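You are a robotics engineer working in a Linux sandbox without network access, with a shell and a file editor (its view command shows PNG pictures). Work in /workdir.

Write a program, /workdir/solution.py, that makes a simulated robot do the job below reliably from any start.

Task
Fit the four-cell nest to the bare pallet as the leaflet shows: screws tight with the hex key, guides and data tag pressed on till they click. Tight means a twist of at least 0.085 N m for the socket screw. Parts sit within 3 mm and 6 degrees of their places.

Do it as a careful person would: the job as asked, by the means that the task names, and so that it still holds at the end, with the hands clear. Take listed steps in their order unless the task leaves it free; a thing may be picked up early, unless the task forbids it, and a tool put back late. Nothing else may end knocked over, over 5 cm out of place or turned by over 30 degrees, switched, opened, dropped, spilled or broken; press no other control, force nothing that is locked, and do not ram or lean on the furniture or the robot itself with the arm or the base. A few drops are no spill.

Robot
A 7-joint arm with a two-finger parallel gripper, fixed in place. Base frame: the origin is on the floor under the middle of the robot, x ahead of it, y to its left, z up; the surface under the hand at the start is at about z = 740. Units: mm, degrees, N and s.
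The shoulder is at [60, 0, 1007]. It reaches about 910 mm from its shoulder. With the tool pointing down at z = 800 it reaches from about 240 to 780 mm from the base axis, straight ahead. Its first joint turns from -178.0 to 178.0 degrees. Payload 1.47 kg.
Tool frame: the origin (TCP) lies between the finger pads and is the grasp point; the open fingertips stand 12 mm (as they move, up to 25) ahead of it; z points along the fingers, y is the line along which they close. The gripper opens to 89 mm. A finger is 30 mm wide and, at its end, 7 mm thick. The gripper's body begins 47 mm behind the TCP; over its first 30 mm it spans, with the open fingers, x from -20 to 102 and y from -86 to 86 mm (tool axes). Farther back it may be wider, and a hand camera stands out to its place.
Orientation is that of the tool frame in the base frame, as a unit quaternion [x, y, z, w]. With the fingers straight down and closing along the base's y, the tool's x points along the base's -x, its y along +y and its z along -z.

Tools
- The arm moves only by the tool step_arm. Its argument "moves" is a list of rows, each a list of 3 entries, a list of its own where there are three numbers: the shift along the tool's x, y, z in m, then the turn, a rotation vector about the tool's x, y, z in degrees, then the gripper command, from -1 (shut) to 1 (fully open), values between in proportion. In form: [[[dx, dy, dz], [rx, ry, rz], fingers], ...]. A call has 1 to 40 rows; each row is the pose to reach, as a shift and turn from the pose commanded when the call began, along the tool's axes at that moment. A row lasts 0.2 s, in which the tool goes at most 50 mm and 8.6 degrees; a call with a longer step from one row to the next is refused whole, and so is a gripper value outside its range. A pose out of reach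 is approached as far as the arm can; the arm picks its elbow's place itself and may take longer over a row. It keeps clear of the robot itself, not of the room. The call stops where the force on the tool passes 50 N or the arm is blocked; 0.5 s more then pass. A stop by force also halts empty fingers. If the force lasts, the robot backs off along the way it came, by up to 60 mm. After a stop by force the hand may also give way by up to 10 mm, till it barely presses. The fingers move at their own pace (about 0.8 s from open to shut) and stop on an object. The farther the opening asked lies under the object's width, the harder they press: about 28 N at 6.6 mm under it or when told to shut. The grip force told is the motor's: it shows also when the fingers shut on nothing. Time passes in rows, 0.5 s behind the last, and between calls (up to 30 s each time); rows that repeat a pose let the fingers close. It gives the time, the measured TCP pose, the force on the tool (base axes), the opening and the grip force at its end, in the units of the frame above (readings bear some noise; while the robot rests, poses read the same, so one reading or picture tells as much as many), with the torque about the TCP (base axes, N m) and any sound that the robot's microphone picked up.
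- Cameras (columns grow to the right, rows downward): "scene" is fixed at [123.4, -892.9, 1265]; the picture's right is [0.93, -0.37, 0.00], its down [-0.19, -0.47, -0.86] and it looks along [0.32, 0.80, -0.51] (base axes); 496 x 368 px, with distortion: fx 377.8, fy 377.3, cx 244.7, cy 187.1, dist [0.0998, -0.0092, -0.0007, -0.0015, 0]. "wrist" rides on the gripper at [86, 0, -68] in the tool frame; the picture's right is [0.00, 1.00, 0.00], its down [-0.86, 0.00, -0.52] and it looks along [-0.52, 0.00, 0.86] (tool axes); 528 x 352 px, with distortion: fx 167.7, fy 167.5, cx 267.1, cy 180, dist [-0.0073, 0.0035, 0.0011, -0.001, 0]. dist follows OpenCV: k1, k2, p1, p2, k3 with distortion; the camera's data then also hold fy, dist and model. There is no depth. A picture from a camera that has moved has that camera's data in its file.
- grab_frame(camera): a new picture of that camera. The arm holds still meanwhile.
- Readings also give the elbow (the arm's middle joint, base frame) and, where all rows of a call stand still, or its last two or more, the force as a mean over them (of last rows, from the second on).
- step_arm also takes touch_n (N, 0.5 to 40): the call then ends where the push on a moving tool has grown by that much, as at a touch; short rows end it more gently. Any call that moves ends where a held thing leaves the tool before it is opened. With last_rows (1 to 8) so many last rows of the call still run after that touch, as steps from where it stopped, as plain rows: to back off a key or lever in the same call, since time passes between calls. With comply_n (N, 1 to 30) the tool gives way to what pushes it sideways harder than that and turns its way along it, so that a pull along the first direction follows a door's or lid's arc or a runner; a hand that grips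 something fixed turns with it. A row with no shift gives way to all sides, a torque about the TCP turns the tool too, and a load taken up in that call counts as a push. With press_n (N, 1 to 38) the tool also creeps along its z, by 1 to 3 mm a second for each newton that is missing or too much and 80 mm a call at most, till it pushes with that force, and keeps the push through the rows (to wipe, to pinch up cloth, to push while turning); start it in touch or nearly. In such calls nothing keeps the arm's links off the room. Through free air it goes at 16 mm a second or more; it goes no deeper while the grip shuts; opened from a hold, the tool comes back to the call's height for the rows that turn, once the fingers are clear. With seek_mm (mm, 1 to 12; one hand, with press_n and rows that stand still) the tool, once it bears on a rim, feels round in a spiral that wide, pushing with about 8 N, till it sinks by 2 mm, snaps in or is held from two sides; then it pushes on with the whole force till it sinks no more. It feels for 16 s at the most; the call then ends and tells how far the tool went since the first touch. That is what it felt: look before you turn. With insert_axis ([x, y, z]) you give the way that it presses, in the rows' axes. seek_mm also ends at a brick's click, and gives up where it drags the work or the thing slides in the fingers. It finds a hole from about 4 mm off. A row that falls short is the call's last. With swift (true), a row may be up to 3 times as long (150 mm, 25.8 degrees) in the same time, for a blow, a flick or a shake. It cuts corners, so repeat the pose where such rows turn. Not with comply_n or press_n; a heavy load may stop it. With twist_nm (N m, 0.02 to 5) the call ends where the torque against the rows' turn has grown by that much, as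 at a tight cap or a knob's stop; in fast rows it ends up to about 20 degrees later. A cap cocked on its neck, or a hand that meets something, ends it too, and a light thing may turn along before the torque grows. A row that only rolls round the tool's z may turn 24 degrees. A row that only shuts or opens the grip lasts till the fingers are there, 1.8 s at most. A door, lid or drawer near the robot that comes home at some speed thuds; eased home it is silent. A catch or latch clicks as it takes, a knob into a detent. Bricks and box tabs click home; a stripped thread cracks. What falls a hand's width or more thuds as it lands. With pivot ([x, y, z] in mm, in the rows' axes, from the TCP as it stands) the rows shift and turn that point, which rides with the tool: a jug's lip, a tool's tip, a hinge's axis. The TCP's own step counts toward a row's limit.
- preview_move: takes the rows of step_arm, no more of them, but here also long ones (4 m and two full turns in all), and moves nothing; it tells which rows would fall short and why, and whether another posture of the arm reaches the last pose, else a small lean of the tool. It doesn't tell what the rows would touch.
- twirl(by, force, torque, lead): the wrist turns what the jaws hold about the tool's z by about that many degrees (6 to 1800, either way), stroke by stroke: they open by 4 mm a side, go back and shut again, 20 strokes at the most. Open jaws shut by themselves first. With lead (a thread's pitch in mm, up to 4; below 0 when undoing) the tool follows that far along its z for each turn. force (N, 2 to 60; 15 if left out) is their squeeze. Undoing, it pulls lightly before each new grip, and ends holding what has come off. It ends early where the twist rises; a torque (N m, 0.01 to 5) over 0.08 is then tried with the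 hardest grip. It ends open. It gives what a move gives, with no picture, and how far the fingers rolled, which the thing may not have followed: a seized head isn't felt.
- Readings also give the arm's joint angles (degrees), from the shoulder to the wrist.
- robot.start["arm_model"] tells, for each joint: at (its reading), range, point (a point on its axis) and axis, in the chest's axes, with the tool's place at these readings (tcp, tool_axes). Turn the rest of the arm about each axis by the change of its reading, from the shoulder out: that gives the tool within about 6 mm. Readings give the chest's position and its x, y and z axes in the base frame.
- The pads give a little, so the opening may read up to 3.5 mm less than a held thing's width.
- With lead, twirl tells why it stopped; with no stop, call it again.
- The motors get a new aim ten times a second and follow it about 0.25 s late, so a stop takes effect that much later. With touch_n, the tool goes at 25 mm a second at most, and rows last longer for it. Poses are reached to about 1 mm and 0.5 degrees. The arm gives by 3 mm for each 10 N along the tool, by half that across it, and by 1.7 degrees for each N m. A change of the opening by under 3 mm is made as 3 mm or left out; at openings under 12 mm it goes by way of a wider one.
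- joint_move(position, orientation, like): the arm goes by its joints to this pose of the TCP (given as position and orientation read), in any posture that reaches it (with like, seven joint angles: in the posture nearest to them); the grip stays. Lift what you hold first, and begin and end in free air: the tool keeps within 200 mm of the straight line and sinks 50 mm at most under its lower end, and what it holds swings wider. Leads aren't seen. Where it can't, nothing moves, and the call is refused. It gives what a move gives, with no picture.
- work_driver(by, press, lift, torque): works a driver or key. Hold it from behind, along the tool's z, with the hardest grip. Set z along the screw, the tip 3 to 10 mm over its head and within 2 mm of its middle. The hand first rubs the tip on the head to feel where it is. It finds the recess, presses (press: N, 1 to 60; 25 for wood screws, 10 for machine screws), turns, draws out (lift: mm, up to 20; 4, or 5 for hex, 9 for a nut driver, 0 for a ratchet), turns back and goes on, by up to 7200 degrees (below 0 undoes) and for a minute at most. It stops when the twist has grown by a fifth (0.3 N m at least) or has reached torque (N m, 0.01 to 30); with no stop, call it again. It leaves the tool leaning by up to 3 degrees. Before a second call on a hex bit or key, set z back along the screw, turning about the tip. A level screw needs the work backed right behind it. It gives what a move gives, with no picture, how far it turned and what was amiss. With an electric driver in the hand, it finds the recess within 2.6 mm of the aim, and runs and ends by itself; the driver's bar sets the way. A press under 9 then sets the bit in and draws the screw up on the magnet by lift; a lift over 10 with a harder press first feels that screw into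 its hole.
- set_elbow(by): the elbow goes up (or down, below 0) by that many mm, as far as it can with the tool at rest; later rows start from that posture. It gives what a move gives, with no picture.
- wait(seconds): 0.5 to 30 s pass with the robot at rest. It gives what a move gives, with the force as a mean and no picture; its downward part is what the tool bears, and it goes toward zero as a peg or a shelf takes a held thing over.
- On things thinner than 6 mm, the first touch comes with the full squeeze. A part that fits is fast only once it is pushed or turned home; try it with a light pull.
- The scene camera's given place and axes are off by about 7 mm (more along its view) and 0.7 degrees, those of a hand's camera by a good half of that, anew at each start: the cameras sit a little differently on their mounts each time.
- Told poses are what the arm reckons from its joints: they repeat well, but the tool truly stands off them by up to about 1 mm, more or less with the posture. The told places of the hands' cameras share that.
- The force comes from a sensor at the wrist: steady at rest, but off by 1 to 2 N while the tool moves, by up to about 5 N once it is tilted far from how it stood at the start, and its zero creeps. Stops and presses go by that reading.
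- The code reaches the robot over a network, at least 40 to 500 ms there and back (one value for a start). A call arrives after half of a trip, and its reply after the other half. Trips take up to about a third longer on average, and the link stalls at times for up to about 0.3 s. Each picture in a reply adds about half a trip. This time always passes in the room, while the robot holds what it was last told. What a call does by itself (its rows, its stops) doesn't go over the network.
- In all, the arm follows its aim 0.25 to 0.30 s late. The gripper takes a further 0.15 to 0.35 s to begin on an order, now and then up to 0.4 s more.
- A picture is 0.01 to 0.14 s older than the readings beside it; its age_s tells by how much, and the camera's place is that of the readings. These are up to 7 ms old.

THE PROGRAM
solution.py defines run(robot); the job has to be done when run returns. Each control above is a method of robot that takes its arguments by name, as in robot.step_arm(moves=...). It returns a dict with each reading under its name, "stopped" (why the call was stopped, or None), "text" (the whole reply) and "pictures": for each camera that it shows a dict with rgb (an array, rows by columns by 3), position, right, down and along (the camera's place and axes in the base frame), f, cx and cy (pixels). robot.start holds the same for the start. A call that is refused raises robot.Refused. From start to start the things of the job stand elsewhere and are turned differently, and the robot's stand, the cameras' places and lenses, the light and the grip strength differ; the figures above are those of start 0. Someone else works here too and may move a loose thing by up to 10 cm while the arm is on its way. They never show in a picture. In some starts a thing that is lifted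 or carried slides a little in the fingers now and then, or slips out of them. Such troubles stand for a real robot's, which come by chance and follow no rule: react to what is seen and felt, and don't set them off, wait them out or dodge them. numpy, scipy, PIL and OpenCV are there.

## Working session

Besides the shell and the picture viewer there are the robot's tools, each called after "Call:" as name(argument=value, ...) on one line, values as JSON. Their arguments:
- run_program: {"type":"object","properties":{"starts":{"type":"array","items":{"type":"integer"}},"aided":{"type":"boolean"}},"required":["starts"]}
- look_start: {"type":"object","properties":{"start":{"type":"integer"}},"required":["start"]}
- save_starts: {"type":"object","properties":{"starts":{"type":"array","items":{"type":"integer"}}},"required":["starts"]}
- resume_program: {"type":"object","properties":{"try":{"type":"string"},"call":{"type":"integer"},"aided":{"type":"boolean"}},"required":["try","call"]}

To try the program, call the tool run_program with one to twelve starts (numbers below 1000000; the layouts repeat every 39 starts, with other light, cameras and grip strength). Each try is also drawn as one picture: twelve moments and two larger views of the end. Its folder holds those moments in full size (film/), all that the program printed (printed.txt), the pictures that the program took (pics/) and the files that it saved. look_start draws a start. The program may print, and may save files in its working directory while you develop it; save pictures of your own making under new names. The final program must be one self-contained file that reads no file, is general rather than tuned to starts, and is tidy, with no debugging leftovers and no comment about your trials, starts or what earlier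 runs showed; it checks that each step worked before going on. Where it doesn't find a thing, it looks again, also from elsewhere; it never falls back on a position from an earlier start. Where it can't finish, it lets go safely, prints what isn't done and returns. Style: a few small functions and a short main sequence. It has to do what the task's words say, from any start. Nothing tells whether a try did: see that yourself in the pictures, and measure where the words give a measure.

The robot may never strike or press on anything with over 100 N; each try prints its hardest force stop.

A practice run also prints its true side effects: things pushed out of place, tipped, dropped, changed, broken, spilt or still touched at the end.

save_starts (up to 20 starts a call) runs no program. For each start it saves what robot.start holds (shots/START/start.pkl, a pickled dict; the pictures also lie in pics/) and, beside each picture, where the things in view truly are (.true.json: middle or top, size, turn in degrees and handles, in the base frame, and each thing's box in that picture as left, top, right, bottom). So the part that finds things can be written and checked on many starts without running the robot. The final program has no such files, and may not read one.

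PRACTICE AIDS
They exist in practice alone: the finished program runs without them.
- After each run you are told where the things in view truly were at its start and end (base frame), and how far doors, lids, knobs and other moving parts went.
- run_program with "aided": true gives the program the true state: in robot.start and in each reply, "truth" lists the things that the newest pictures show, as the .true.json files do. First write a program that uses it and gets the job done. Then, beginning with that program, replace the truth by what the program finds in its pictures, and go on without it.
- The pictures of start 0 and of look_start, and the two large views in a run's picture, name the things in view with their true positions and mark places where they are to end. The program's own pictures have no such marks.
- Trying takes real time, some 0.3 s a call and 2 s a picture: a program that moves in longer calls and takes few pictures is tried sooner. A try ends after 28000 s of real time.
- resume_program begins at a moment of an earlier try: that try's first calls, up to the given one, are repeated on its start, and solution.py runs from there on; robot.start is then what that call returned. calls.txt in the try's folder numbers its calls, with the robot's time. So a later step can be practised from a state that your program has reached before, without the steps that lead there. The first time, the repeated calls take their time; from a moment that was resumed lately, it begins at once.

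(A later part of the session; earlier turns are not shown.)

```bash
cd /workdir && cat src/g_station.py src/h_planning.py
```

```text
# ---------------------------------------------------------------- the station: where it is, and looking at it

# Where the camera stands (x, y, z) and what it looks at (x, y), in the pallet's frame.
CALIBRATION_VIEWS = [((150, -110, 170), (150, -30)), ((60, 0, 150), (130, 0)),
                     ((150, 80, 150), (150, 10)), ((230, 0, 190), (140, 0))]
SURVEY_VIEWS = [((40, -200, 260), (30, -110)), ((250, -200, 230), (240, -120)), ((430, -160, 230), (410, -80)),
                ((400, 170, 230), (390, 90)), ((245, 120, 200), (245, 50)), ((0, 170, 240), (0, 90)),
                ((-380, 120, 270), (-380, 20)), ((-300, -200, 270), (-320, -110))]
NOOK_VIEWS = [((362, -110, 150), (364, -60)), ((366, -20, 190), (364, -40)), ((245, -80, 170), (245, -40)),
              ((245, 20, 170), (245, 50)), ((460, 0, 190), (420, 10)), ((340, 120, 170), (350, 80))]
FURTHER_VIEWS = [((x, y, 200), (x, y + 30)) for x, y in
                 ((500, -200), (300, -220), (100, -220), (-100, -220), (-300, -220), (-500, -200), (-500, 0), (-500, 200),
                  (-300, 200), (-260, 0), (-120, 140), (0, -40), (120, 140), (300, 220), (500, 200), (540, 0))]


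class Station:
    """The fixed things on the bench."""

    def __init__(self, arm):
        self.arm = arm
        self.pallet = self.rack = self.leaflet = None
        x, y, _ = arm.model.shoulder
        self.robot_boxes = Boxes.of((x - 70, x + 70, y - 70, y + 70, 600, 1080))

    @property
    def bench_top(self):
        return self.pallet[2, 3] - PALLET_HEIGHT

    def supports(self):
        """Everything fixed that a part can lie on."""
        boxes = (PALLET_BODY + Boxes.of((-1000, 1500, -260, 800, -100, -PALLET_HEIGHT))).at(self.pallet)
        return boxes if self.rack is None else boxes + RACK_BODY.at(self.rack)

    def surroundings(self):
        """Everything else that is fixed, and the room that is not the robot's."""
        beyond = Boxes.of((-900, -680, -400, 800, -30, 800), (600, 1500, -260, 800, -30, 110), (-900, 900, 560, 800, -30, 800))
        if self.leaflet is None:
            leaflet = Boxes.of((-330, 330, 0, 100, 0, 330)).at(self.pallet @ pose((0, 135, -30)) @ turn(-X * 25))
        else:
            leaflet = LEAFLET_BOXES.at(self.leaflet)
        return self.robot_boxes + (PALLET_PINS + beyond).at(self.pallet) + leaflet

    def ground(self, x0, x1, y0, y1):
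        """A map of points on the bench and on what is fixed to it, between limits in the pallet's frame."""
        x, y = np.meshgrid(np.arange(x0, x1, CELL), np.arange(y0, y1, CELL))
        points = apply(self.pallet, np.stack([x, y, 0 * x], -1))
        points[..., 2] = np.maximum(self.supports().top(points), self.bench_top)
        return points

    def view_from(self, eyes, eye_costs, target, obstacles):
        """Bring the camera to the best of the eyes that the arm can get to, and take a picture of the target."""
        arm = self.arm
        turns = list(itertools.product(range(0, 360, 20), (0, -20, -38)))
        tools = np.tile([tool_axes(side, tilt) for side, tilt in turns], (len(eyes), 1, 1))
        cost = (eye_costs[:, None] + np.abs(turns)[:, 1] / 60).ravel()
        eyes = np.repeat(eyes, len(turns), 0)
        tools[:, :3, 3] = eyes - tools[:, :3, :3] @ arm.mount[:3, 3]
        sight = np.einsum('ni,nij->nj', unit(target - eyes), (tools @ arm.mount)[:, :3, :3])
        off_centre = angle_between(sight, unit(Z - 0.3 * Y))
        usable = (off_centre < 30) & (sight[:, 1] < 0.08) & np.isfinite(cost)
        usable[usable] = arm.body().at(tools[usable]).gap(obstacles) > 18
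        tools, cost = tools[usable], (cost + off_centre / 15)[usable]
        if len(tools):
            q, strain = arm.model.solve(tools)
            cost += np.where(arm.clearance(q, obstacles) > 15, strain, np.inf) + np.abs(q - arm.joints).max(1) / 200
        for i in [i for i in np.argsort(cost) if np.isfinite(cost[i])][:3]:
            try:
                arm.travel(tools[i], obstacles, q[i])
                return arm.look()
            except Dropped:
                raise
            except Trouble as trouble:
                print('another viewpoint is needed:', trouble)
        raise Trouble('there is no viewpoint')

    def view_near(self, eye, target, obstacles):
        pulls = np.array([0, 50, 110, 180, -50])
        inwards = unit((self.arm.model.shoulder - eye) * [1, 1, 0])
        return self.view_from(eye + pulls[:, None] * inwards, np.abs(pulls) / 40, target, obstacles)

    def views_from(self, viewpoints, obstacles):
        """Pictures from those of the viewpoints, given in the pallet's frame, that the arm can get to."""
        views = []
        for eye, target in viewpoints:
            eye = eye + np.random.uniform(-8, 8, 3)
            try:
                views.append(self.view_near(apply(self.pallet, eye), apply(self.pallet, (*target, -20)), obstacles))
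            except Trouble as trouble:
                print('a viewpoint is left out:', trouble)
        return views

    def close_views(self, target, obstacles, blockers, count=2):
        """Pictures of the target from near by and from different sides."""
        ways = np.array([apply(turn(Z * side) @ turn(Y * slant), Z) for side in range(0, 360, 30) for slant in (15, 32, 48)])
        ranges = np.repeat([140, 175, 220, 280], len(ways))
        ways = np.tile(ways, (4, 1))
        eyes = target + ways * ranges[:, None]
        around = target + 8 * np.array([X, -X, Y, -Y]) + 4 * Z
        cost = ranges / 60 + np.array([4 * np.mean(blockers.ray_hits(eye, around) < 0.93) for eye in eyes])
        cost += np.abs(angle_between(ways, Z) - 32) / 30
        views = []
        for _ in range(count):
            views.append(self.view_from(eyes, cost, target, obstacles))
            cost = cost + np.maximum(0, 55 - angle_between(ways, unit(views[-1].eye - target))) / 8
        return views

    def search_pallet(self):
        """Find the pallet's pattern of holes, looking round the bench as far as needed."""
        view, level = self.arm.look(), BENCH_TOP + PALLET_HEIGHT
        unknown = self.robot_boxes + Boxes.of((-2000, 2000, -2000, 2000, 0, BENCH_TOP + 200))
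        for reach, bearing in itertools.product((520, 380), (0, 45, -45, 22, -22, 75, -75)):
            self.pallet = find_pattern(dark_spots(view, level), PALLET_DOTS, level, spare=1)
            if self.pallet is not None:
                return
            target = apply(turn(Z * bearing), (reach, 0, level))
            view = self.view_near(apply(turn(Z * bearing), (reach + 40, 0, level + 350)), target, unknown)
        raise Trouble('the pallet is not to be seen')

    def search_rack(self, views):
        for view in views:
            spots = dark_spots(view, self.bench_top + RACK_DOTS[0, 2])
            spots = spots[np.abs(apply(inverse(self.pallet), spots)[:, :2] / [225, 125]).max(1) > 1]
            self.rack = find_pattern(spots, RACK_DOTS, self.bench_top, spare=0, tolerance=2.5)
            if self.rack is not None:
                return
        raise Trouble('the rack is not to be seen')

    def search_leaflet(self, views):
        ground = self.ground(-420, 420, 130, 420)
        ground[..., 2] = self.bench_top
        self.leaflet = find_leaflet(views, ground)
        if self.leaflet is None:
            raise Trouble('the leaflet is not to be seen')

    def feel_pallet(self):
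        """Measure the height of the pallet's top with the fingertips."""
        arm = self.arm
        spot = self.pallet @ pose((140, -70, fingertip(0))) @ tool_axes(90)
        arm.opening = 0
        arm.travel(raised(spot, 90), self.supports() + self.surroundings())
        arm.grip(0)
        arm.move(raised(spot, 12))
        touched = not arm.move(raised(spot, -8), stride=1.5, touch=2.0)
        height = arm.tool[2, 3] - fingertip(0)
        arm.opening = FULL_OPENING
        arm.move(raised(spot, 90))
        if not touched or abs(height - self.pallet[2, 3]) > 6:
            raise Trouble('the top of the pallet is not where it was seen')
        self.pallet[2, 3] = height

    def calibrate(self, views):
        """Fit the camera's error and the poses of pallet and rack to the holes seen in the views."""
        arm = self.arm
        mounts = np.array([inverse(view.read_tool) @ view.told for view in views])
        arm.mount = pose(np.median(mounts[:, :3, 3], 0), Rotation.from_matrix(mounts[:, :3, :3]).mean().as_matrix())
        for reach in (25.0, 0.0):
            patterns = [(self.pallet, PALLET_DOTS)] + ([] if self.rack is None else [(self.rack, RACK_DOTS)])
            seen = [(view, i, *measure_dots(view, aligned(view, frame, dots, reach), dots))
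                    for view in views for i, (frame, dots) in enumerate(patterns)]

            def placed(x):
                frames = [nudged(frame, np.r_[x[6 + 3 * i:8 + 3 * i], 0, 0, 0, x[8 + 3 * i]])
                          for i, (frame, _) in enumerate(patterns)]
                return arm.correction @ nudged(np.eye(4), x[:6]), frames

            def misfit(x):
                correction, frames = placed(x)
                errors = [(view.project(apply(frames[i], points), view.told @ correction) - pixels).ravel()
                          for view, i, points, pixels in seen]
                return np.concatenate(errors + [0.01 * x])

            fit = least_squares(misfit, np.zeros(12), loss='soft_l1', f_scale=0.3, x_scale='jac')
            arm.correction, frames = placed(fit.x)
            self.pallet, self.rack = frames[0], frames[1] if self.rack is not None else None
            for view in views:
                view.locate(arm.mount, arm.correction)
        if sum(len(points) for *_, points, _ in seen) < 14 or np.median(np.abs(fit.fun)) > 0.5:
            raise Trouble('the camera could not be calibrated')


# ---------------------------------------------------------------- planning grasps

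LEANS = np.arange(-180, 180, 7.5)
APPROACH = 45.0


class Holds:
    """The ways to pinch a part across one width: tool poses in its frame, by lean and by place on the pads."""

    def __init__(self, width, axes, middle, patch, across, depths, least=0.4, extra=0.0, firm=True):
        self.width, self.firm = width, firm
        spots = [(s * x, 0, fingertip(width) - depth) for x in across for s in (-1, 1)[x == 0:] for depth in depths]
        self.poses = np.array([[pose(middle) @ axes @ tool_axes(0, lean) @ pose(np.negative(spot)) for spot in spots]
                               for lean in LEANS])
        contact = apply(pose(middle) @ axes, [(x, 0, z) for x in np.linspace(-1, 1, 9) * patch[0]
                                              for z in np.linspace(-1, 1, 9) * patch[1]])
        on_pad = np.einsum('aoij,nj->aoni', inverse(self.poses)[..., :3, :], np.c_[contact, np.ones(len(contact))])
        depth = fingertip(width) - on_pad[..., 2]
        inset = np.minimum(PAD_HALF_WIDTH - np.abs(on_pad[..., 0]), np.minimum(depth, 36 - depth))
        cover = np.clip(inset / 2.5, 0, 1).mean(-1)
        cover /= cover.max()
        self.costs = np.where(cover >= least, extra + 2.5 * (1 - cover) + np.abs(spots)[:, 0] / 40, np.inf)


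ACROSS, LENGTHWISE, ENDWISE, REVERSED = np.eye(4), turn(Z * 90), turn(X * 90), turn(Z * 180)
HOLDS = {
    RAIL: [Holds(28, ACROSS, (x, 0, 0), (20, 11), (0,), (2, 5, 7, 9), 0.5, abs(x) / 25) for x in (0, -25, 25, -50, 50)],
    GUIDE: [Holds(18, ACROSS, (0, 0, -2), (22, 18), (0, 12), (-6, 0, 6, 12), 0.3),
            Holds(64, LENGTHWISE, (0, 0, -2), (9, 18), (0, 6, 11, 16), (-4, 0, 3, 6, 9, 13), 0.25),
            Holds(40, ENDWISE, (0, 0, 0), (22, 5), (0, 12), (2, 6, 12), 0.3, 0.5)],
    TAG: [Holds(32, ACROSS, (0, 0, 0), (0, 7), (0, 6, 9, 11), (3, 4.5, 6, 10, 14)),
          Holds(16, ENDWISE, (0, 0, 0), (10, 10), (0,), (3, 8, 13), 0.3, 0.5)],
    PEG: [Holds(20, ACROSS, (0, 0, 4), (0, 11), (0, 5, 8, 11), (0, 3, 5, 8, 12))],
    POST: [Holds(16, ACROSS, (0, 0, 3), (0, 8), (0, 5, 8, 10, 12), (0, 3, 4.5, 6, 9, 12))],
    SCREW: [Holds(10, ACROSS, (0, 0, 14), (0, 3), (0, 7, 10, 11, 12, 13), (1.4, 2, 2.6, 3.2, 3.8, 4.4, 6)),
            Holds(10, ACROSS, (0, 0, 2), (0, 4), (0, 7, 11, 13), (1, 1.6, 2.2, 2.8, 3.4), extra=1.5, firm=False),
            Holds(34, ENDWISE, (0, 0, 0), (0, 0), (0, 7, 10, 12, 13), (1, 1.6, 2.2, 2.8, 3.4), extra=1.5, firm=False)],
    KEY: [Holds(18, axes, (0, 0, 43), (20, 6), (0,), (4, 8, 14)) for axes in (ACROSS, ACROSS @ REVERSED)]
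         + [Holds(72, axes, (0, 0, 43), (6, 6), (0, 6, 10), (3, 5, 8, 12), 0.4, 0.5)
            for axes in (LENGTHWISE, LENGTHWISE @ REVERSED)]}


@dataclass
class Plan:
    """A move of a part with one grasp."""
    cost: float
    width: float
    opening: float
    start: np.ndarray       # poses of the part
    goal: np.ndarray
    hold: np.ndarray        # the tool's pose in the part's frame
    joints: tuple           # postures at the start and the goal
    firm: bool              # whether the hold is good enough for fitting


@dataclass
class Scene:
    """What a plan has to keep clear of."""
    supports: Boxes
    others: Boxes

    def penalty(self, hand, tools):
        """Zero where the hand has room at the tool poses and above them; infinite where it has none."""
        cost = np.full(len(tools), np.inf)
        free = hand.at(tools).gap(self.supports.grown([1.3, 1.3, 0]), 1.0) > 0.3
        if free.any():
            way = np.array([raised(tools[free], height) for height in (0, 12, 26, APPROACH)])
            gap = np.minimum(hand.at(way).gap(self.others, 6.0).min(0),
                             hand.at(raised(tools[free], 6)).gap(self.supports, 6.0))
            cost[free] = np.where(gap > 1.2, ((6 - gap) / 3.5) ** 2, np.inf)
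        return cost


def alike(kind, T, step=15):
    """The poses that are as good as T for the part. The key is to end turned as it began."""
    if not kind.is_round:
        return np.array([T] if kind is KEY else [T, T @ REVERSED])
    level = np.degrees(np.arctan2(-T[2, 0], T[2, 1])) if abs(T[2, 2]) < 0.99 else 0
    return np.array([T @ turn(Z * (level + spin)) for spin in range(0, 360, step)])


def postures(model, frames, holds, scene):
    """For each frame and lean: the arm's posture, and a cost that is infinite where there is none."""
    tools = frames[:, None] @ holds.poses[:, holds.costs.min(0).argmin()]
    tilt = np.degrees(np.arctan2(-tools[..., 2, 0], -tools[..., 2, 2]))
    roll = np.abs(np.degrees(np.arcsin(tools[..., 2, 1].clip(-1, 1))))
    usable = (tilt > -72) & (tilt < 54) & (roll < 28)
    joints, cost = np.zeros((*tilt.shape, 7)), np.full(tilt.shape, np.inf)
    if usable.any():
        joints[usable], strain = model.solve(tools[usable])
        clear = model.wrist_boxes(joints[usable]).gap(scene.supports + scene.others) > 5
        cost[usable] = np.where(clear, strain, np.inf) + (tilt[usable] / 55) ** 2 + roll[usable] / 8
    return joints, cost


def plan_move(model, kind, starts, goals, scene, firm=True, limit=np.inf):
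    """The best move from one of the starts to one of the goals, or None; both are (poses, costs)."""
    best = None
    (starts, start_costs), (goals, goal_costs) = starts, goals
    for holds in [holds for holds in HOLDS[kind] if holds.firm or not firm]:
        pick_joints, pick_cost = postures(model, starts, holds, scene)
        if not np.isfinite(pick_cost).any():
            continue
        put_joints, put_cost = postures(model, goals, holds, scene)
        pick_cost, put_cost = (pick_cost.T + start_costs).T, (put_cost.T + goal_costs).T
        bounds = holds.costs + (pick_cost.min(0) + put_cost.min(0))[:, None]
        openings = [min(holds.width + extra, FULL_OPENING) for extra in (15, 7)]
        hands = [hand_boxes(holds.width, opening) for opening in openings]
        for lean, spot in zip(*np.unravel_index(np.argsort(bounds, None), bounds.shape)):
            if bounds[lean, spot] >= limit:
                break
            hold = holds.poses[lean, spot]
            i, k = np.flatnonzero(np.isfinite(pick_cost[:, lean])), np.flatnonzero(np.isfinite(put_cost[:, lean]))
            picks = scene.penalty(hands[1], starts[i] @ hold) + 0.7
            if not np.isfinite(picks).any():
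                continue
            picks = np.array([scene.penalty(hands[0], starts[i] @ hold), picks])
            puts = scene.penalty(hands[1], goals[k] @ hold) + put_cost[k, lean]
            swing = np.abs(pick_joints[i, None, lean] - put_joints[k, lean]).max(-1) / 400
            total = holds.costs[lean, spot] + (picks.min(0) + pick_cost[i, lean])[:, None] + puts + swing
            a, b = np.unravel_index(total.argmin(), total.shape)
            if total[a, b] < limit:
                limit = total[a, b] - 0.25
                best = Plan(total[a, b], holds.width, openings[picks[:, a].argmin()], starts[i[a]], goals[k[b]], hold,
                            (pick_joints[i[a], lean], put_joints[k[b], lean]), holds.firm)
    return best


# ---------------------------------------------------------------- planning pushes

PUSH_LENGTHS = np.arange(0, 73, 6.0)


@dataclass
class Push:
    """A push with a fingertip, which brings a part out of a nook."""
    cost: float
    opening: float
    start: np.ndarray       # tool poses
    end: np.ndarray
    joints: np.ndarray
    on_shank: bool          # the fingertip draws a screw along by the underside of its head


def push_worth(model, part, way, scene):
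    """For each length of a push: how much room it wins for the part; -inf once the part meets something."""
    floor = apply(part.pose, part.kind.points)[:, 2].min()
    walls = (scene.supports + scene.others).above(floor + 1.5)
    shifts = np.array([pose(length * way) for length in PUSH_LENGTHS])
    places = part.place + shifts[:, :3, 3]
    column = sum((part.boxes().at(pose(Z * height)) for height in range(10, 100, 10)), part.boxes())
    room = column.at(shifts).gap(walls, 28.0) - np.maximum(0, distance(places, model.shoulder) - 700) / 2
    gaps = part.boxes().at(shifts).gap(walls)
    free = (gaps > min(gaps[0], 0.5) - 1) & np.isfinite(scene.supports.top(places + 30 * way))
    worth = room - room[0] + np.minimum(PUSH_LENGTHS, 36) / 10 - PUSH_LENGTHS / 30
    return np.where(np.logical_and.accumulate(free) & (PUSH_LENGTHS > 10), worth, -np.inf)


def push_starts(part, way, opening, turns, on_shank):
    """Tool poses with a fingertip behind the part or on a screw's shank, and how badly they bear on it."""
    points = apply(part.pose, part.kind.points) - part.place
    fingers = np.array(list(itertools.product(np.linspace(-1, 1, 7) * PAD_HALF_WIDTH,
                                              np.outer((-1, 1), (opening / 2, opening / 2 + 7)).ravel(),
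                                              fingertip(opening) - np.arange(0, 20, 2.5))))
    aside = np.cross(Z, way)
    stands_on_head = part.kind is SCREW and part.pose[2, 2] < -0.85
    height = points[:, 2].max() - 7 if stands_on_head else points[:, 2].min() + 1.2
    poses, costs = [], []
    for T in turns:
        tip = apply(T, fingers)
        lowest = tip[:, 2].min()
        across, front = tip[tip[:, 2] < lowest + 5] @ aside, (tip[tip[:, 2] < lowest + 9] @ way).max()
        if on_shank:
            spot = apply(part.pose, (0, 0, 6)) + 3 * Z - front * way
        else:
            spot = part.place + height * Z + ((points @ way).min() - front - 2.5) * way
        for offset in np.linspace(across.min() + 1, across.max() - 1, 5):
            poses.append(pose(spot - offset * aside - lowest * Z) @ T)
            costs.append(8 / (2 + min(offset - across.min(), across.max() - offset)))
    return np.array(poses), np.array(costs)


def plan_push(model, part, yaw, scene):
    """The push that gives the part most room, or None. Edges near by are taken to run along yaw."""
    sides = yaw + np.arange(0, 360, 22.5)
    ways = [(turn(Z * side)[:3, 0], False) for side in sides]
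    if part.kind is SCREW and abs(part.pose[2, 2]) < 0.5:
        ways.append((unit(part.pose[:3, 2] * [1, 1, 0]), True))
    worths = [push_worth(model, part, way, scene) + np.random.uniform(-1, 1) for way, _ in ways]
    best, obstacles = Push(np.inf, 0, None, None, None, False), scene.supports + scene.others
    for k in sorted(range(len(ways)), key=lambda k: -worths[k].max()):
        way, on_shank = ways[k]
        for opening, rolls in ((0, (0,)), (50, (-16, 16))):
            if 3 - worths[k].max() + opening / 50 >= best.cost:
                break
            turns = [tool_axes(side, tilt) @ turn(X * roll) for side in sides for tilt in (0, -25, 25, -40, -55) for roll in rolls]
            hand = hand_boxes(opening)
            tools, costs = push_starts(part, way, opening, turns, on_shank)
            costs += scene.penalty(hand, tools) + opening / 50 + angle_between(tools[:, :3, 2], -Z) / 25
            tools, costs = tools[np.isfinite(costs)], costs[np.isfinite(costs)]
            if len(tools):
                paths = np.array([pose((length + 3) * way) for length in PUSH_LENGTHS]) @ tools[:, None]
                free = hand.at(paths.reshape(-1, 4, 4)).gap(obstacles.grown([1, 1, 0]), 1.0).reshape(paths.shape[:2]) > 0
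                worth = np.where(np.logical_and.accumulate(free, 1), worths[k], -np.inf)
                ends = paths[np.arange(len(paths)), worth.argmax(1)]
                joints, strain = model.solve(raised(tools, APPROACH))
                costs += strain + model.solve(tools, joints)[1] + model.solve(ends, joints)[1] - worth.max(1)
                costs[model.wrist_boxes(joints).gap(obstacles, 80.0) < 10] = np.inf
                i = costs.argmin()
                if costs[i] < best.cost:
                    best = Push(costs[i], opening, tools[i], ends[i], joints[i], on_shank)
    return best if np.isfinite(best.cost) else None
```

```bash
cd /workdir && cat src/i_stock.py src/j_handling.py
```

```text
# ---------------------------------------------------------------- keeping track of the parts

COUNTS = {RAIL: 2, KEY: 1, GUIDE: 2, TAG: 1, PEG: 1, POST: 4, SCREW: 4}
WHOLE_BENCH = (-620, 620, -260, 380)


class Stock(Station):
    """The station with the parts that lie about and those that are fitted."""

    def __init__(self, arm):
        super().__init__(arm)
        self.loose, self.fitted = [], []
        self.gone = []          # parts that were not there at a closer look

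    def supports(self):
        return sum((part.boxes() for part in self.fitted if part.kind is RAIL), super().supports())

    def scene(self, without=None):
        parts = [part for part in self.loose + self.fitted if part is not without]
        boxes = [part.boxes() for part in parts if part.kind is not RAIL or part in self.loose]
        if self.missing(KEY) and (self.arm.load is None or self.arm.load.kind is not KEY):
            boxes.append(KEY.boxes.at(self.rack @ KEY_STAND).grown(3))
        return Scene(self.supports(), sum(boxes, self.surroundings()))

    def obstacles(self, without=None):
        scene = self.scene(without)
        return scene.supports + scene.others

    def blockers(self, without=None):
        """What can hide a part from the camera."""
        boxes = [part.boxes().grown(0.5) for part in self.loose + self.fitted if part is not without]
        return sum(boxes, super().supports() + PALLET_PINS.at(self.pallet) + LEAFLET_BOXES.at(self.leaflet))

    def set_up(self):
        """Find the fixed things, calibrate the camera on them, and find the parts."""
        self.rack = self.leaflet = None
        self.search_pallet()
        self.feel_pallet()
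        unknown = self.supports() + self.surroundings() + Boxes.of((230, 600, -200, 200, -30, 85)).at(self.pallet)
        views = self.views_from(CALIBRATION_VIEWS, unknown)
        self.calibrate(views)
        views += self.views_from(SURVEY_VIEWS, unknown)
        self.search_rack(views)
        self.calibrate(views)
        self.search_leaflet(views)
        self.search(views, WHOLE_BENCH)
        return True

    def missing(self, kind):
        return COUNTS[kind] - sum(part.kind is kind for part in self.loose + self.fitted)

    def find(self, kind, views, limits):
        """Parts of a kind that are not known yet. What is seen where a close look found nothing counts for less."""
        blockers = self.blockers()
        if kind is RAIL:
            known = [part for part in self.loose + self.fitted if part.kind is RAIL]
            rails = find_rails(known, views, self.bench_top + np.array([0, PALLET_HEIGHT]), blockers)
            if rails:
                return rails
        if kind is KEY:
            key = self.fit_near(Part(KEY, self.rack @ KEY_STAND), views)
            if key.match > 0.45:
                return [key]
        gone = [part.place for part in self.gone if part.kind is kind]
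        parts = find_coloured(kind, self.missing(kind) + len(gone[:3]), views, self.ground(*limits), self.supports(), blockers)
        for part in parts:
            part.match -= 0.15 * sum(distance(part.place, place) < 20 for place in gone)
        return sorted([part for part in parts if part.match > 0.45], key=lambda part: -part.match)[:self.missing(kind)]

    def search(self, views, limits):
        for kind in COUNTS:
            if views and self.missing(kind) > 0:
                self.loose += self.find(kind, views, limits)

    def limits_round(self, place, reach):
        (x0, x1, y0, y1), (x, y, _) = WHOLE_BENCH, apply(inverse(self.pallet), place)
        x, y = np.clip(x, x0, x1), np.clip(y, y0, y1)
        return max(x - reach, x0), min(x + reach, x1), max(y - reach, y0), min(y + reach, y1)

    def fit_near(self, part, views):
        """The part as the views show it close to its pose. The key can lean and spin in a hole."""
        blockers = self.blockers(part)
        views = best_views(views, part.kind, part.pose, blockers)
        if part.kind is RAIL and abs(part.pose[2, 2]) > 0.8:
            return fit_rail(part.pose, views, blockers)
        if part.is_standing_key():
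            in_hole = yielding(turns=(X, Y, Z), lever=-34 * part.pose[:3, 2])
            fits = [fit_outline(KEY, part.pose @ turn(Z * spin), views, blockers, in_hole) for spin in range(-75, 76, 25)]
            return max(fits, key=lambda key: key.match - np.linalg.norm(rotation_between(key.pose, part.pose)) / 200)
        return fit_outline(part.kind, part.pose, views, blockers, RESTING, (4, 3, 2, 1.5))

    def measure(self, part, views):
        """Bring the part's pose up to date; returns False where it is no longer there."""
        blockers = self.blockers(part)
        if part.kind is RAIL or part.is_standing_key():
            found = [self.fit_near(part, views)]
        else:
            ground = self.ground(*self.limits_round(part.place, part.kind.size / 2 + 20))
            found = [settle(part.kind, [part.pose], views, self.supports(), blockers)]
            found[0].match -= 0.03
            found += find_coloured(part.kind, 1, views, ground, self.supports(), blockers)
        best = max(found, key=lambda other: other.match)
        if best.match > 0.45:
            part.pose, part.match = best.pose, best.match
        return best.match > 0.45

    def look_round(self, place, blockers):
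        """Look closely at a place, and bring what is known of the parts there up to date."""
        views = self.close_views(place, self.obstacles(), blockers)
        for part in sorted(self.loose, key=lambda part: distance(part.place, place)):
            in_view = all(view.shows(part.place[None], self.blockers(part))[0] for view in views)
            away = distance(part.place, place)
            if away < 1 or in_view and away < 100 + part.kind.size / 2:
                if not self.measure(part, views) and (away < 1 or part.kind is not KEY):
                    self.loose.remove(part)
                    self.gone.append(part)
        self.search(views, self.limits_round(place, 220))

    def inspect(self, part):
        """The part as it lies now; where it has gone, the nearest of its kind is looked at."""
        for _ in range(3):
            self.look_round(part.place, self.blockers(part))
            if part in self.loose:
                return part
            place, others = part.place, [other for other in self.loose if other.kind is part.kind]
            part = min(others, key=lambda other: distance(other.place, place), default=None)
            if part is None or distance(part.place, place) > 150:
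                self.look_for_missing(place)
                break
        raise Trouble('it is no longer where it was seen')

    def look_for_missing(self, first_place, kind=None):
        """Look round a place; for a kind, go on over the whole bench till a part of it is found."""
        wanted = list(COUNTS) if kind is None else [kind]
        before = sum(map(self.missing, wanted))
        x, y, _ = apply(inverse(self.pallet), first_place)
        near = [((x + dx, y + dy, 230), (x + dx / 2, y + dy / 2)) for dx, dy in ((-80, -80), (80, -80), (0, 60))]
        rounds = [near] if kind is None else [near, NOOK_VIEWS, SURVEY_VIEWS, FURTHER_VIEWS]
        for viewpoints in rounds:
            if sum(map(self.missing, wanted)) == before > 0:
                self.search(self.views_from(viewpoints, self.obstacles()), WHOLE_BENCH)


# ---------------------------------------------------------------- handling a part

PECKS = [(0, 0), (1.3, 0), (-1.3, 0), (0, 1.2), (0, -1.2), (1.5, 1.3), (-1.5, -1.3), (1.5, -1.3), (-1.5, 1.3),
         (2.6, 0), (-2.6, 0), (0, 2.4), (0, -2.4), (3.9, 0), (-3.9, 0)]


class Handler(Stock):
    """The single actions on parts."""

    def __init__(self, arm):
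        super().__init__(arm)
        self.taken_by = None    # the plan by which the held part was taken

    def hover(self, tool, joints, height=APPROACH):
        """Go to a pose above the tool pose, in a posture like the given one."""
        above = raised(tool, height)
        (joints,), (strain,) = self.arm.model.solve(above, joints)
        if not np.isfinite(strain):
            raise Trouble('the pose is out of reach')
        self.arm.travel(above, self.obstacles(), joints)

    def feel_down(self, tool, beyond):
        """Go down to the tool pose and a little beyond; returns how far above it something was touched, or None."""
        arm = self.arm
        if arm.aim[2, 3] > tool[2, 3] + 9 and not arm.move(raised(tool, 5), stride=5, touch=4):
            return arm.tool[2, 3] - tool[2, 3]
        return None if arm.move(raised(tool, -beyond), stride=1.5, touch=2) else arm.tool[2, 3] - tool[2, 3]

    def reach_down(self, tool):
        """Bring the empty hand down to a pose; fingertips that go close to the ground feel for it."""
        arm = self.arm
        drops = np.arange(0, 3, 0.1)
        sunk = hand_boxes(arm.opening).at(np.array([raised(tool, -drop) for drop in drops])).gap(self.supports()) < 0
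        room = drops[sunk.argmax()] if sunk.any() else None
        touched = self.feel_down(tool, 0 if room is None else room + 2)
        if touched is not None and touched > (1.5 if room is None else 2.5 - room):
            raise Trouble('something is in the way of the fingers')
        if room is not None:
            arm.move(tool if touched is None else raised(tool, touched + room))

    def take(self, part, plan):
        arm = self.arm
        tool = plan.start @ plan.hold
        self.hover(tool, plan.joints[0])
        arm.grip(plan.opening)
        view = arm.look()
        seen = self.fit_near(part, [view])
        in_view = len(outline(view, part.kind, part.pose, self.blockers(part))[0]) > 30
        if in_view and (seen.match < 0.25 or seen.match > 0.5 and distance(seen.place, part.place) > 3):
            raise Trouble(f'the {part.kind.name} has moved')
        self.reach_down(tool)
        arm.grip(0)
        if not -(2.5 if plan.firm else 5) < arm.width - plan.width < 2.5:
            arm.grip(plan.opening)
            raise Trouble(f'the {part.kind.name} is not properly between the fingers')
        self.loose.remove(part)
        self.taken_by, arm.load, arm.held_width = plan, Part(part.kind, inverse(plan.hold)), arm.width
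        arm.move(raised(tool, APPROACH), stride=20)

    def let_go(self):
        arm = self.arm
        arm.load = None
        arm.grip(min(arm.width + 8, FULL_OPENING))
        arm.rise(APPROACH, stride=15)

    def lay_down(self, goal, joints):
        """Put the held part down in a resting pose, which may be in a hole."""
        kind = self.arm.load.kind
        depth = self.supports().top(goal[None, :3, 3])[0] - apply(goal, kind.points)[:, 2].min()
        if depth > 5 and goal[2, 2] > 0.85:
            self.insert(goal, joints, depth)
        else:
            tool = goal @ inverse(self.arm.load.pose)
            self.hover(tool, joints)
            self.feel_down(tool, 3)
        self.loose.append(Part(kind, goal))
        self.let_go()

    def insert(self, goal, joints, entry):
        """Lower the held part to its goal, by entry into its holes or onto its pins. Returns whether it went in."""
        arm = self.arm
        self.hover(goal @ inverse(arm.load.pose), joints, max(APPROACH, entry + 25))
        self.check_hold()
        tool = goal @ inverse(arm.load.pose)
        arm.move(raised(tool, entry + 14))
        if self.feel_down(raised(tool, entry), 4) is not None and not self.find_way_in():
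            return False
        if arm.tool[2, 3] > tool[2, 3] + 1:
            arm.move(raised(arm.aim, tool[2, 3] - 1 - arm.aim[2, 3]), stride=2.5, touch=3)
        if arm.load.kind is not SCREW:
            arm.press(8)
        return arm.tool[2, 3] - tool[2, 3] < max(3.5, entry - 5)

    def find_way_in(self):
        """With the held part on a rim, feel for the way in. A part that would turn in the fingers is not dragged."""
        arm = self.arm
        rim = arm.tool
        across = unit(np.cross(rim[:3, 1], Z))
        for i, (x, y) in enumerate(PECKS if arm.load.kind in (SCREW, KEY) else PECKS[:1]):
            if i:
                there = pose(x * across + y * rim[:3, 1]) @ rim
                arm.move(raised(arm.aim, 3), raised(there, 3), stride=3)
                if self.feel_down(there, 4) is None:
                    return True
            arm.press(5, 0.6)
            if arm.tool[2, 3] < rim[2, 3] - 2.5:
                return True
        if arm.load.kind not in (SCREW, KEY):
            arm.press(10, seek_mm=4)
        return arm.tool[2, 3] < rim[2, 3] - 2.5

    def check_hold(self):
        """Notice where the held part has slid or turned in the fingers."""
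        arm = self.arm
        if arm.load.kind is KEY:
            view = arm.look()
            view.hand = view.hand.grown(-1.5)
            T, (x, y, z, _) = view.tool @ arm.load.pose, view.tool[:3].T
            in_pads = yielding([x, y / 3, z], [x / 3, y], apply(view.tool, 12 * Z) - T[:3, 3])
            fits = [fit_outline(KEY, pose(slide * z) @ T, [view], self.blockers(), in_pads) for slide in (0, 7, 14)]
            seen = max(fits, key=lambda part: part.match)
            if seen.match > 0.5:
                arm.load.pose = inverse(view.tool) @ seen.pose

    def press_home(self, part, force):
        """Press on the top of a part with shut fingers."""
        arm = self.arm
        top = apply(part.pose, (0, 0, part.kind.points[:, 2].max()))
        turns = np.array([tool_axes(side, tilt) for side in range(0, 360, 30) for tilt in (0, -20)])
        tools = pose(top) @ turns @ pose((0, 0, -fingertip(0)))
        joints, strain = arm.model.solve(raised(tools, APPROACH))
        costs = (strain + self.scene(part).penalty(hand_boxes(0, arm.width), tools) + angle_between(tools[:, :3, 2], -Z) / 4
                 + np.abs(joints - arm.joints).max(1) / 100)
        i = costs.argmin()
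        if not np.isfinite(costs[i]):
            raise Trouble(f'the top of the {part.kind.name} is out of reach')
        self.hover(tools[i], joints[i])
        arm.grip(0)
        arm.move(raised(tools[i], 16))
        self.feel_down(tools[i], 3)
        arm.press(force, 2.4)
        arm.rise(APPROACH)
        arm.grip(FULL_OPENING)

    def shove(self, part, push):
        arm = self.arm
        self.hover(push.start, push.joints)
        arm.grip(push.opening)
        touched = self.feel_down(push.start, 4)
        if touched is not None and touched > 3:
            raise Trouble('something is in the way of the fingers')
        height = (touched or 0) + (-1.2 if push.on_shank else 1.2 * (touched is not None))
        arm.move(raised(push.start, height))
        arm.move(raised(push.end, height), stride=5, touch=10)
        way = (arm.tool[:3, 3] - push.start[:3, 3]) * [1, 1, 0]
        part.pose = pose(way * max(0, 1 - 3 / np.linalg.norm(way))) @ part.pose
        arm.move(raised(pose(-2 * unit(way)) @ arm.aim, 3), raised(push.start, 3), raised(push.start, APPROACH), stride=20)
```

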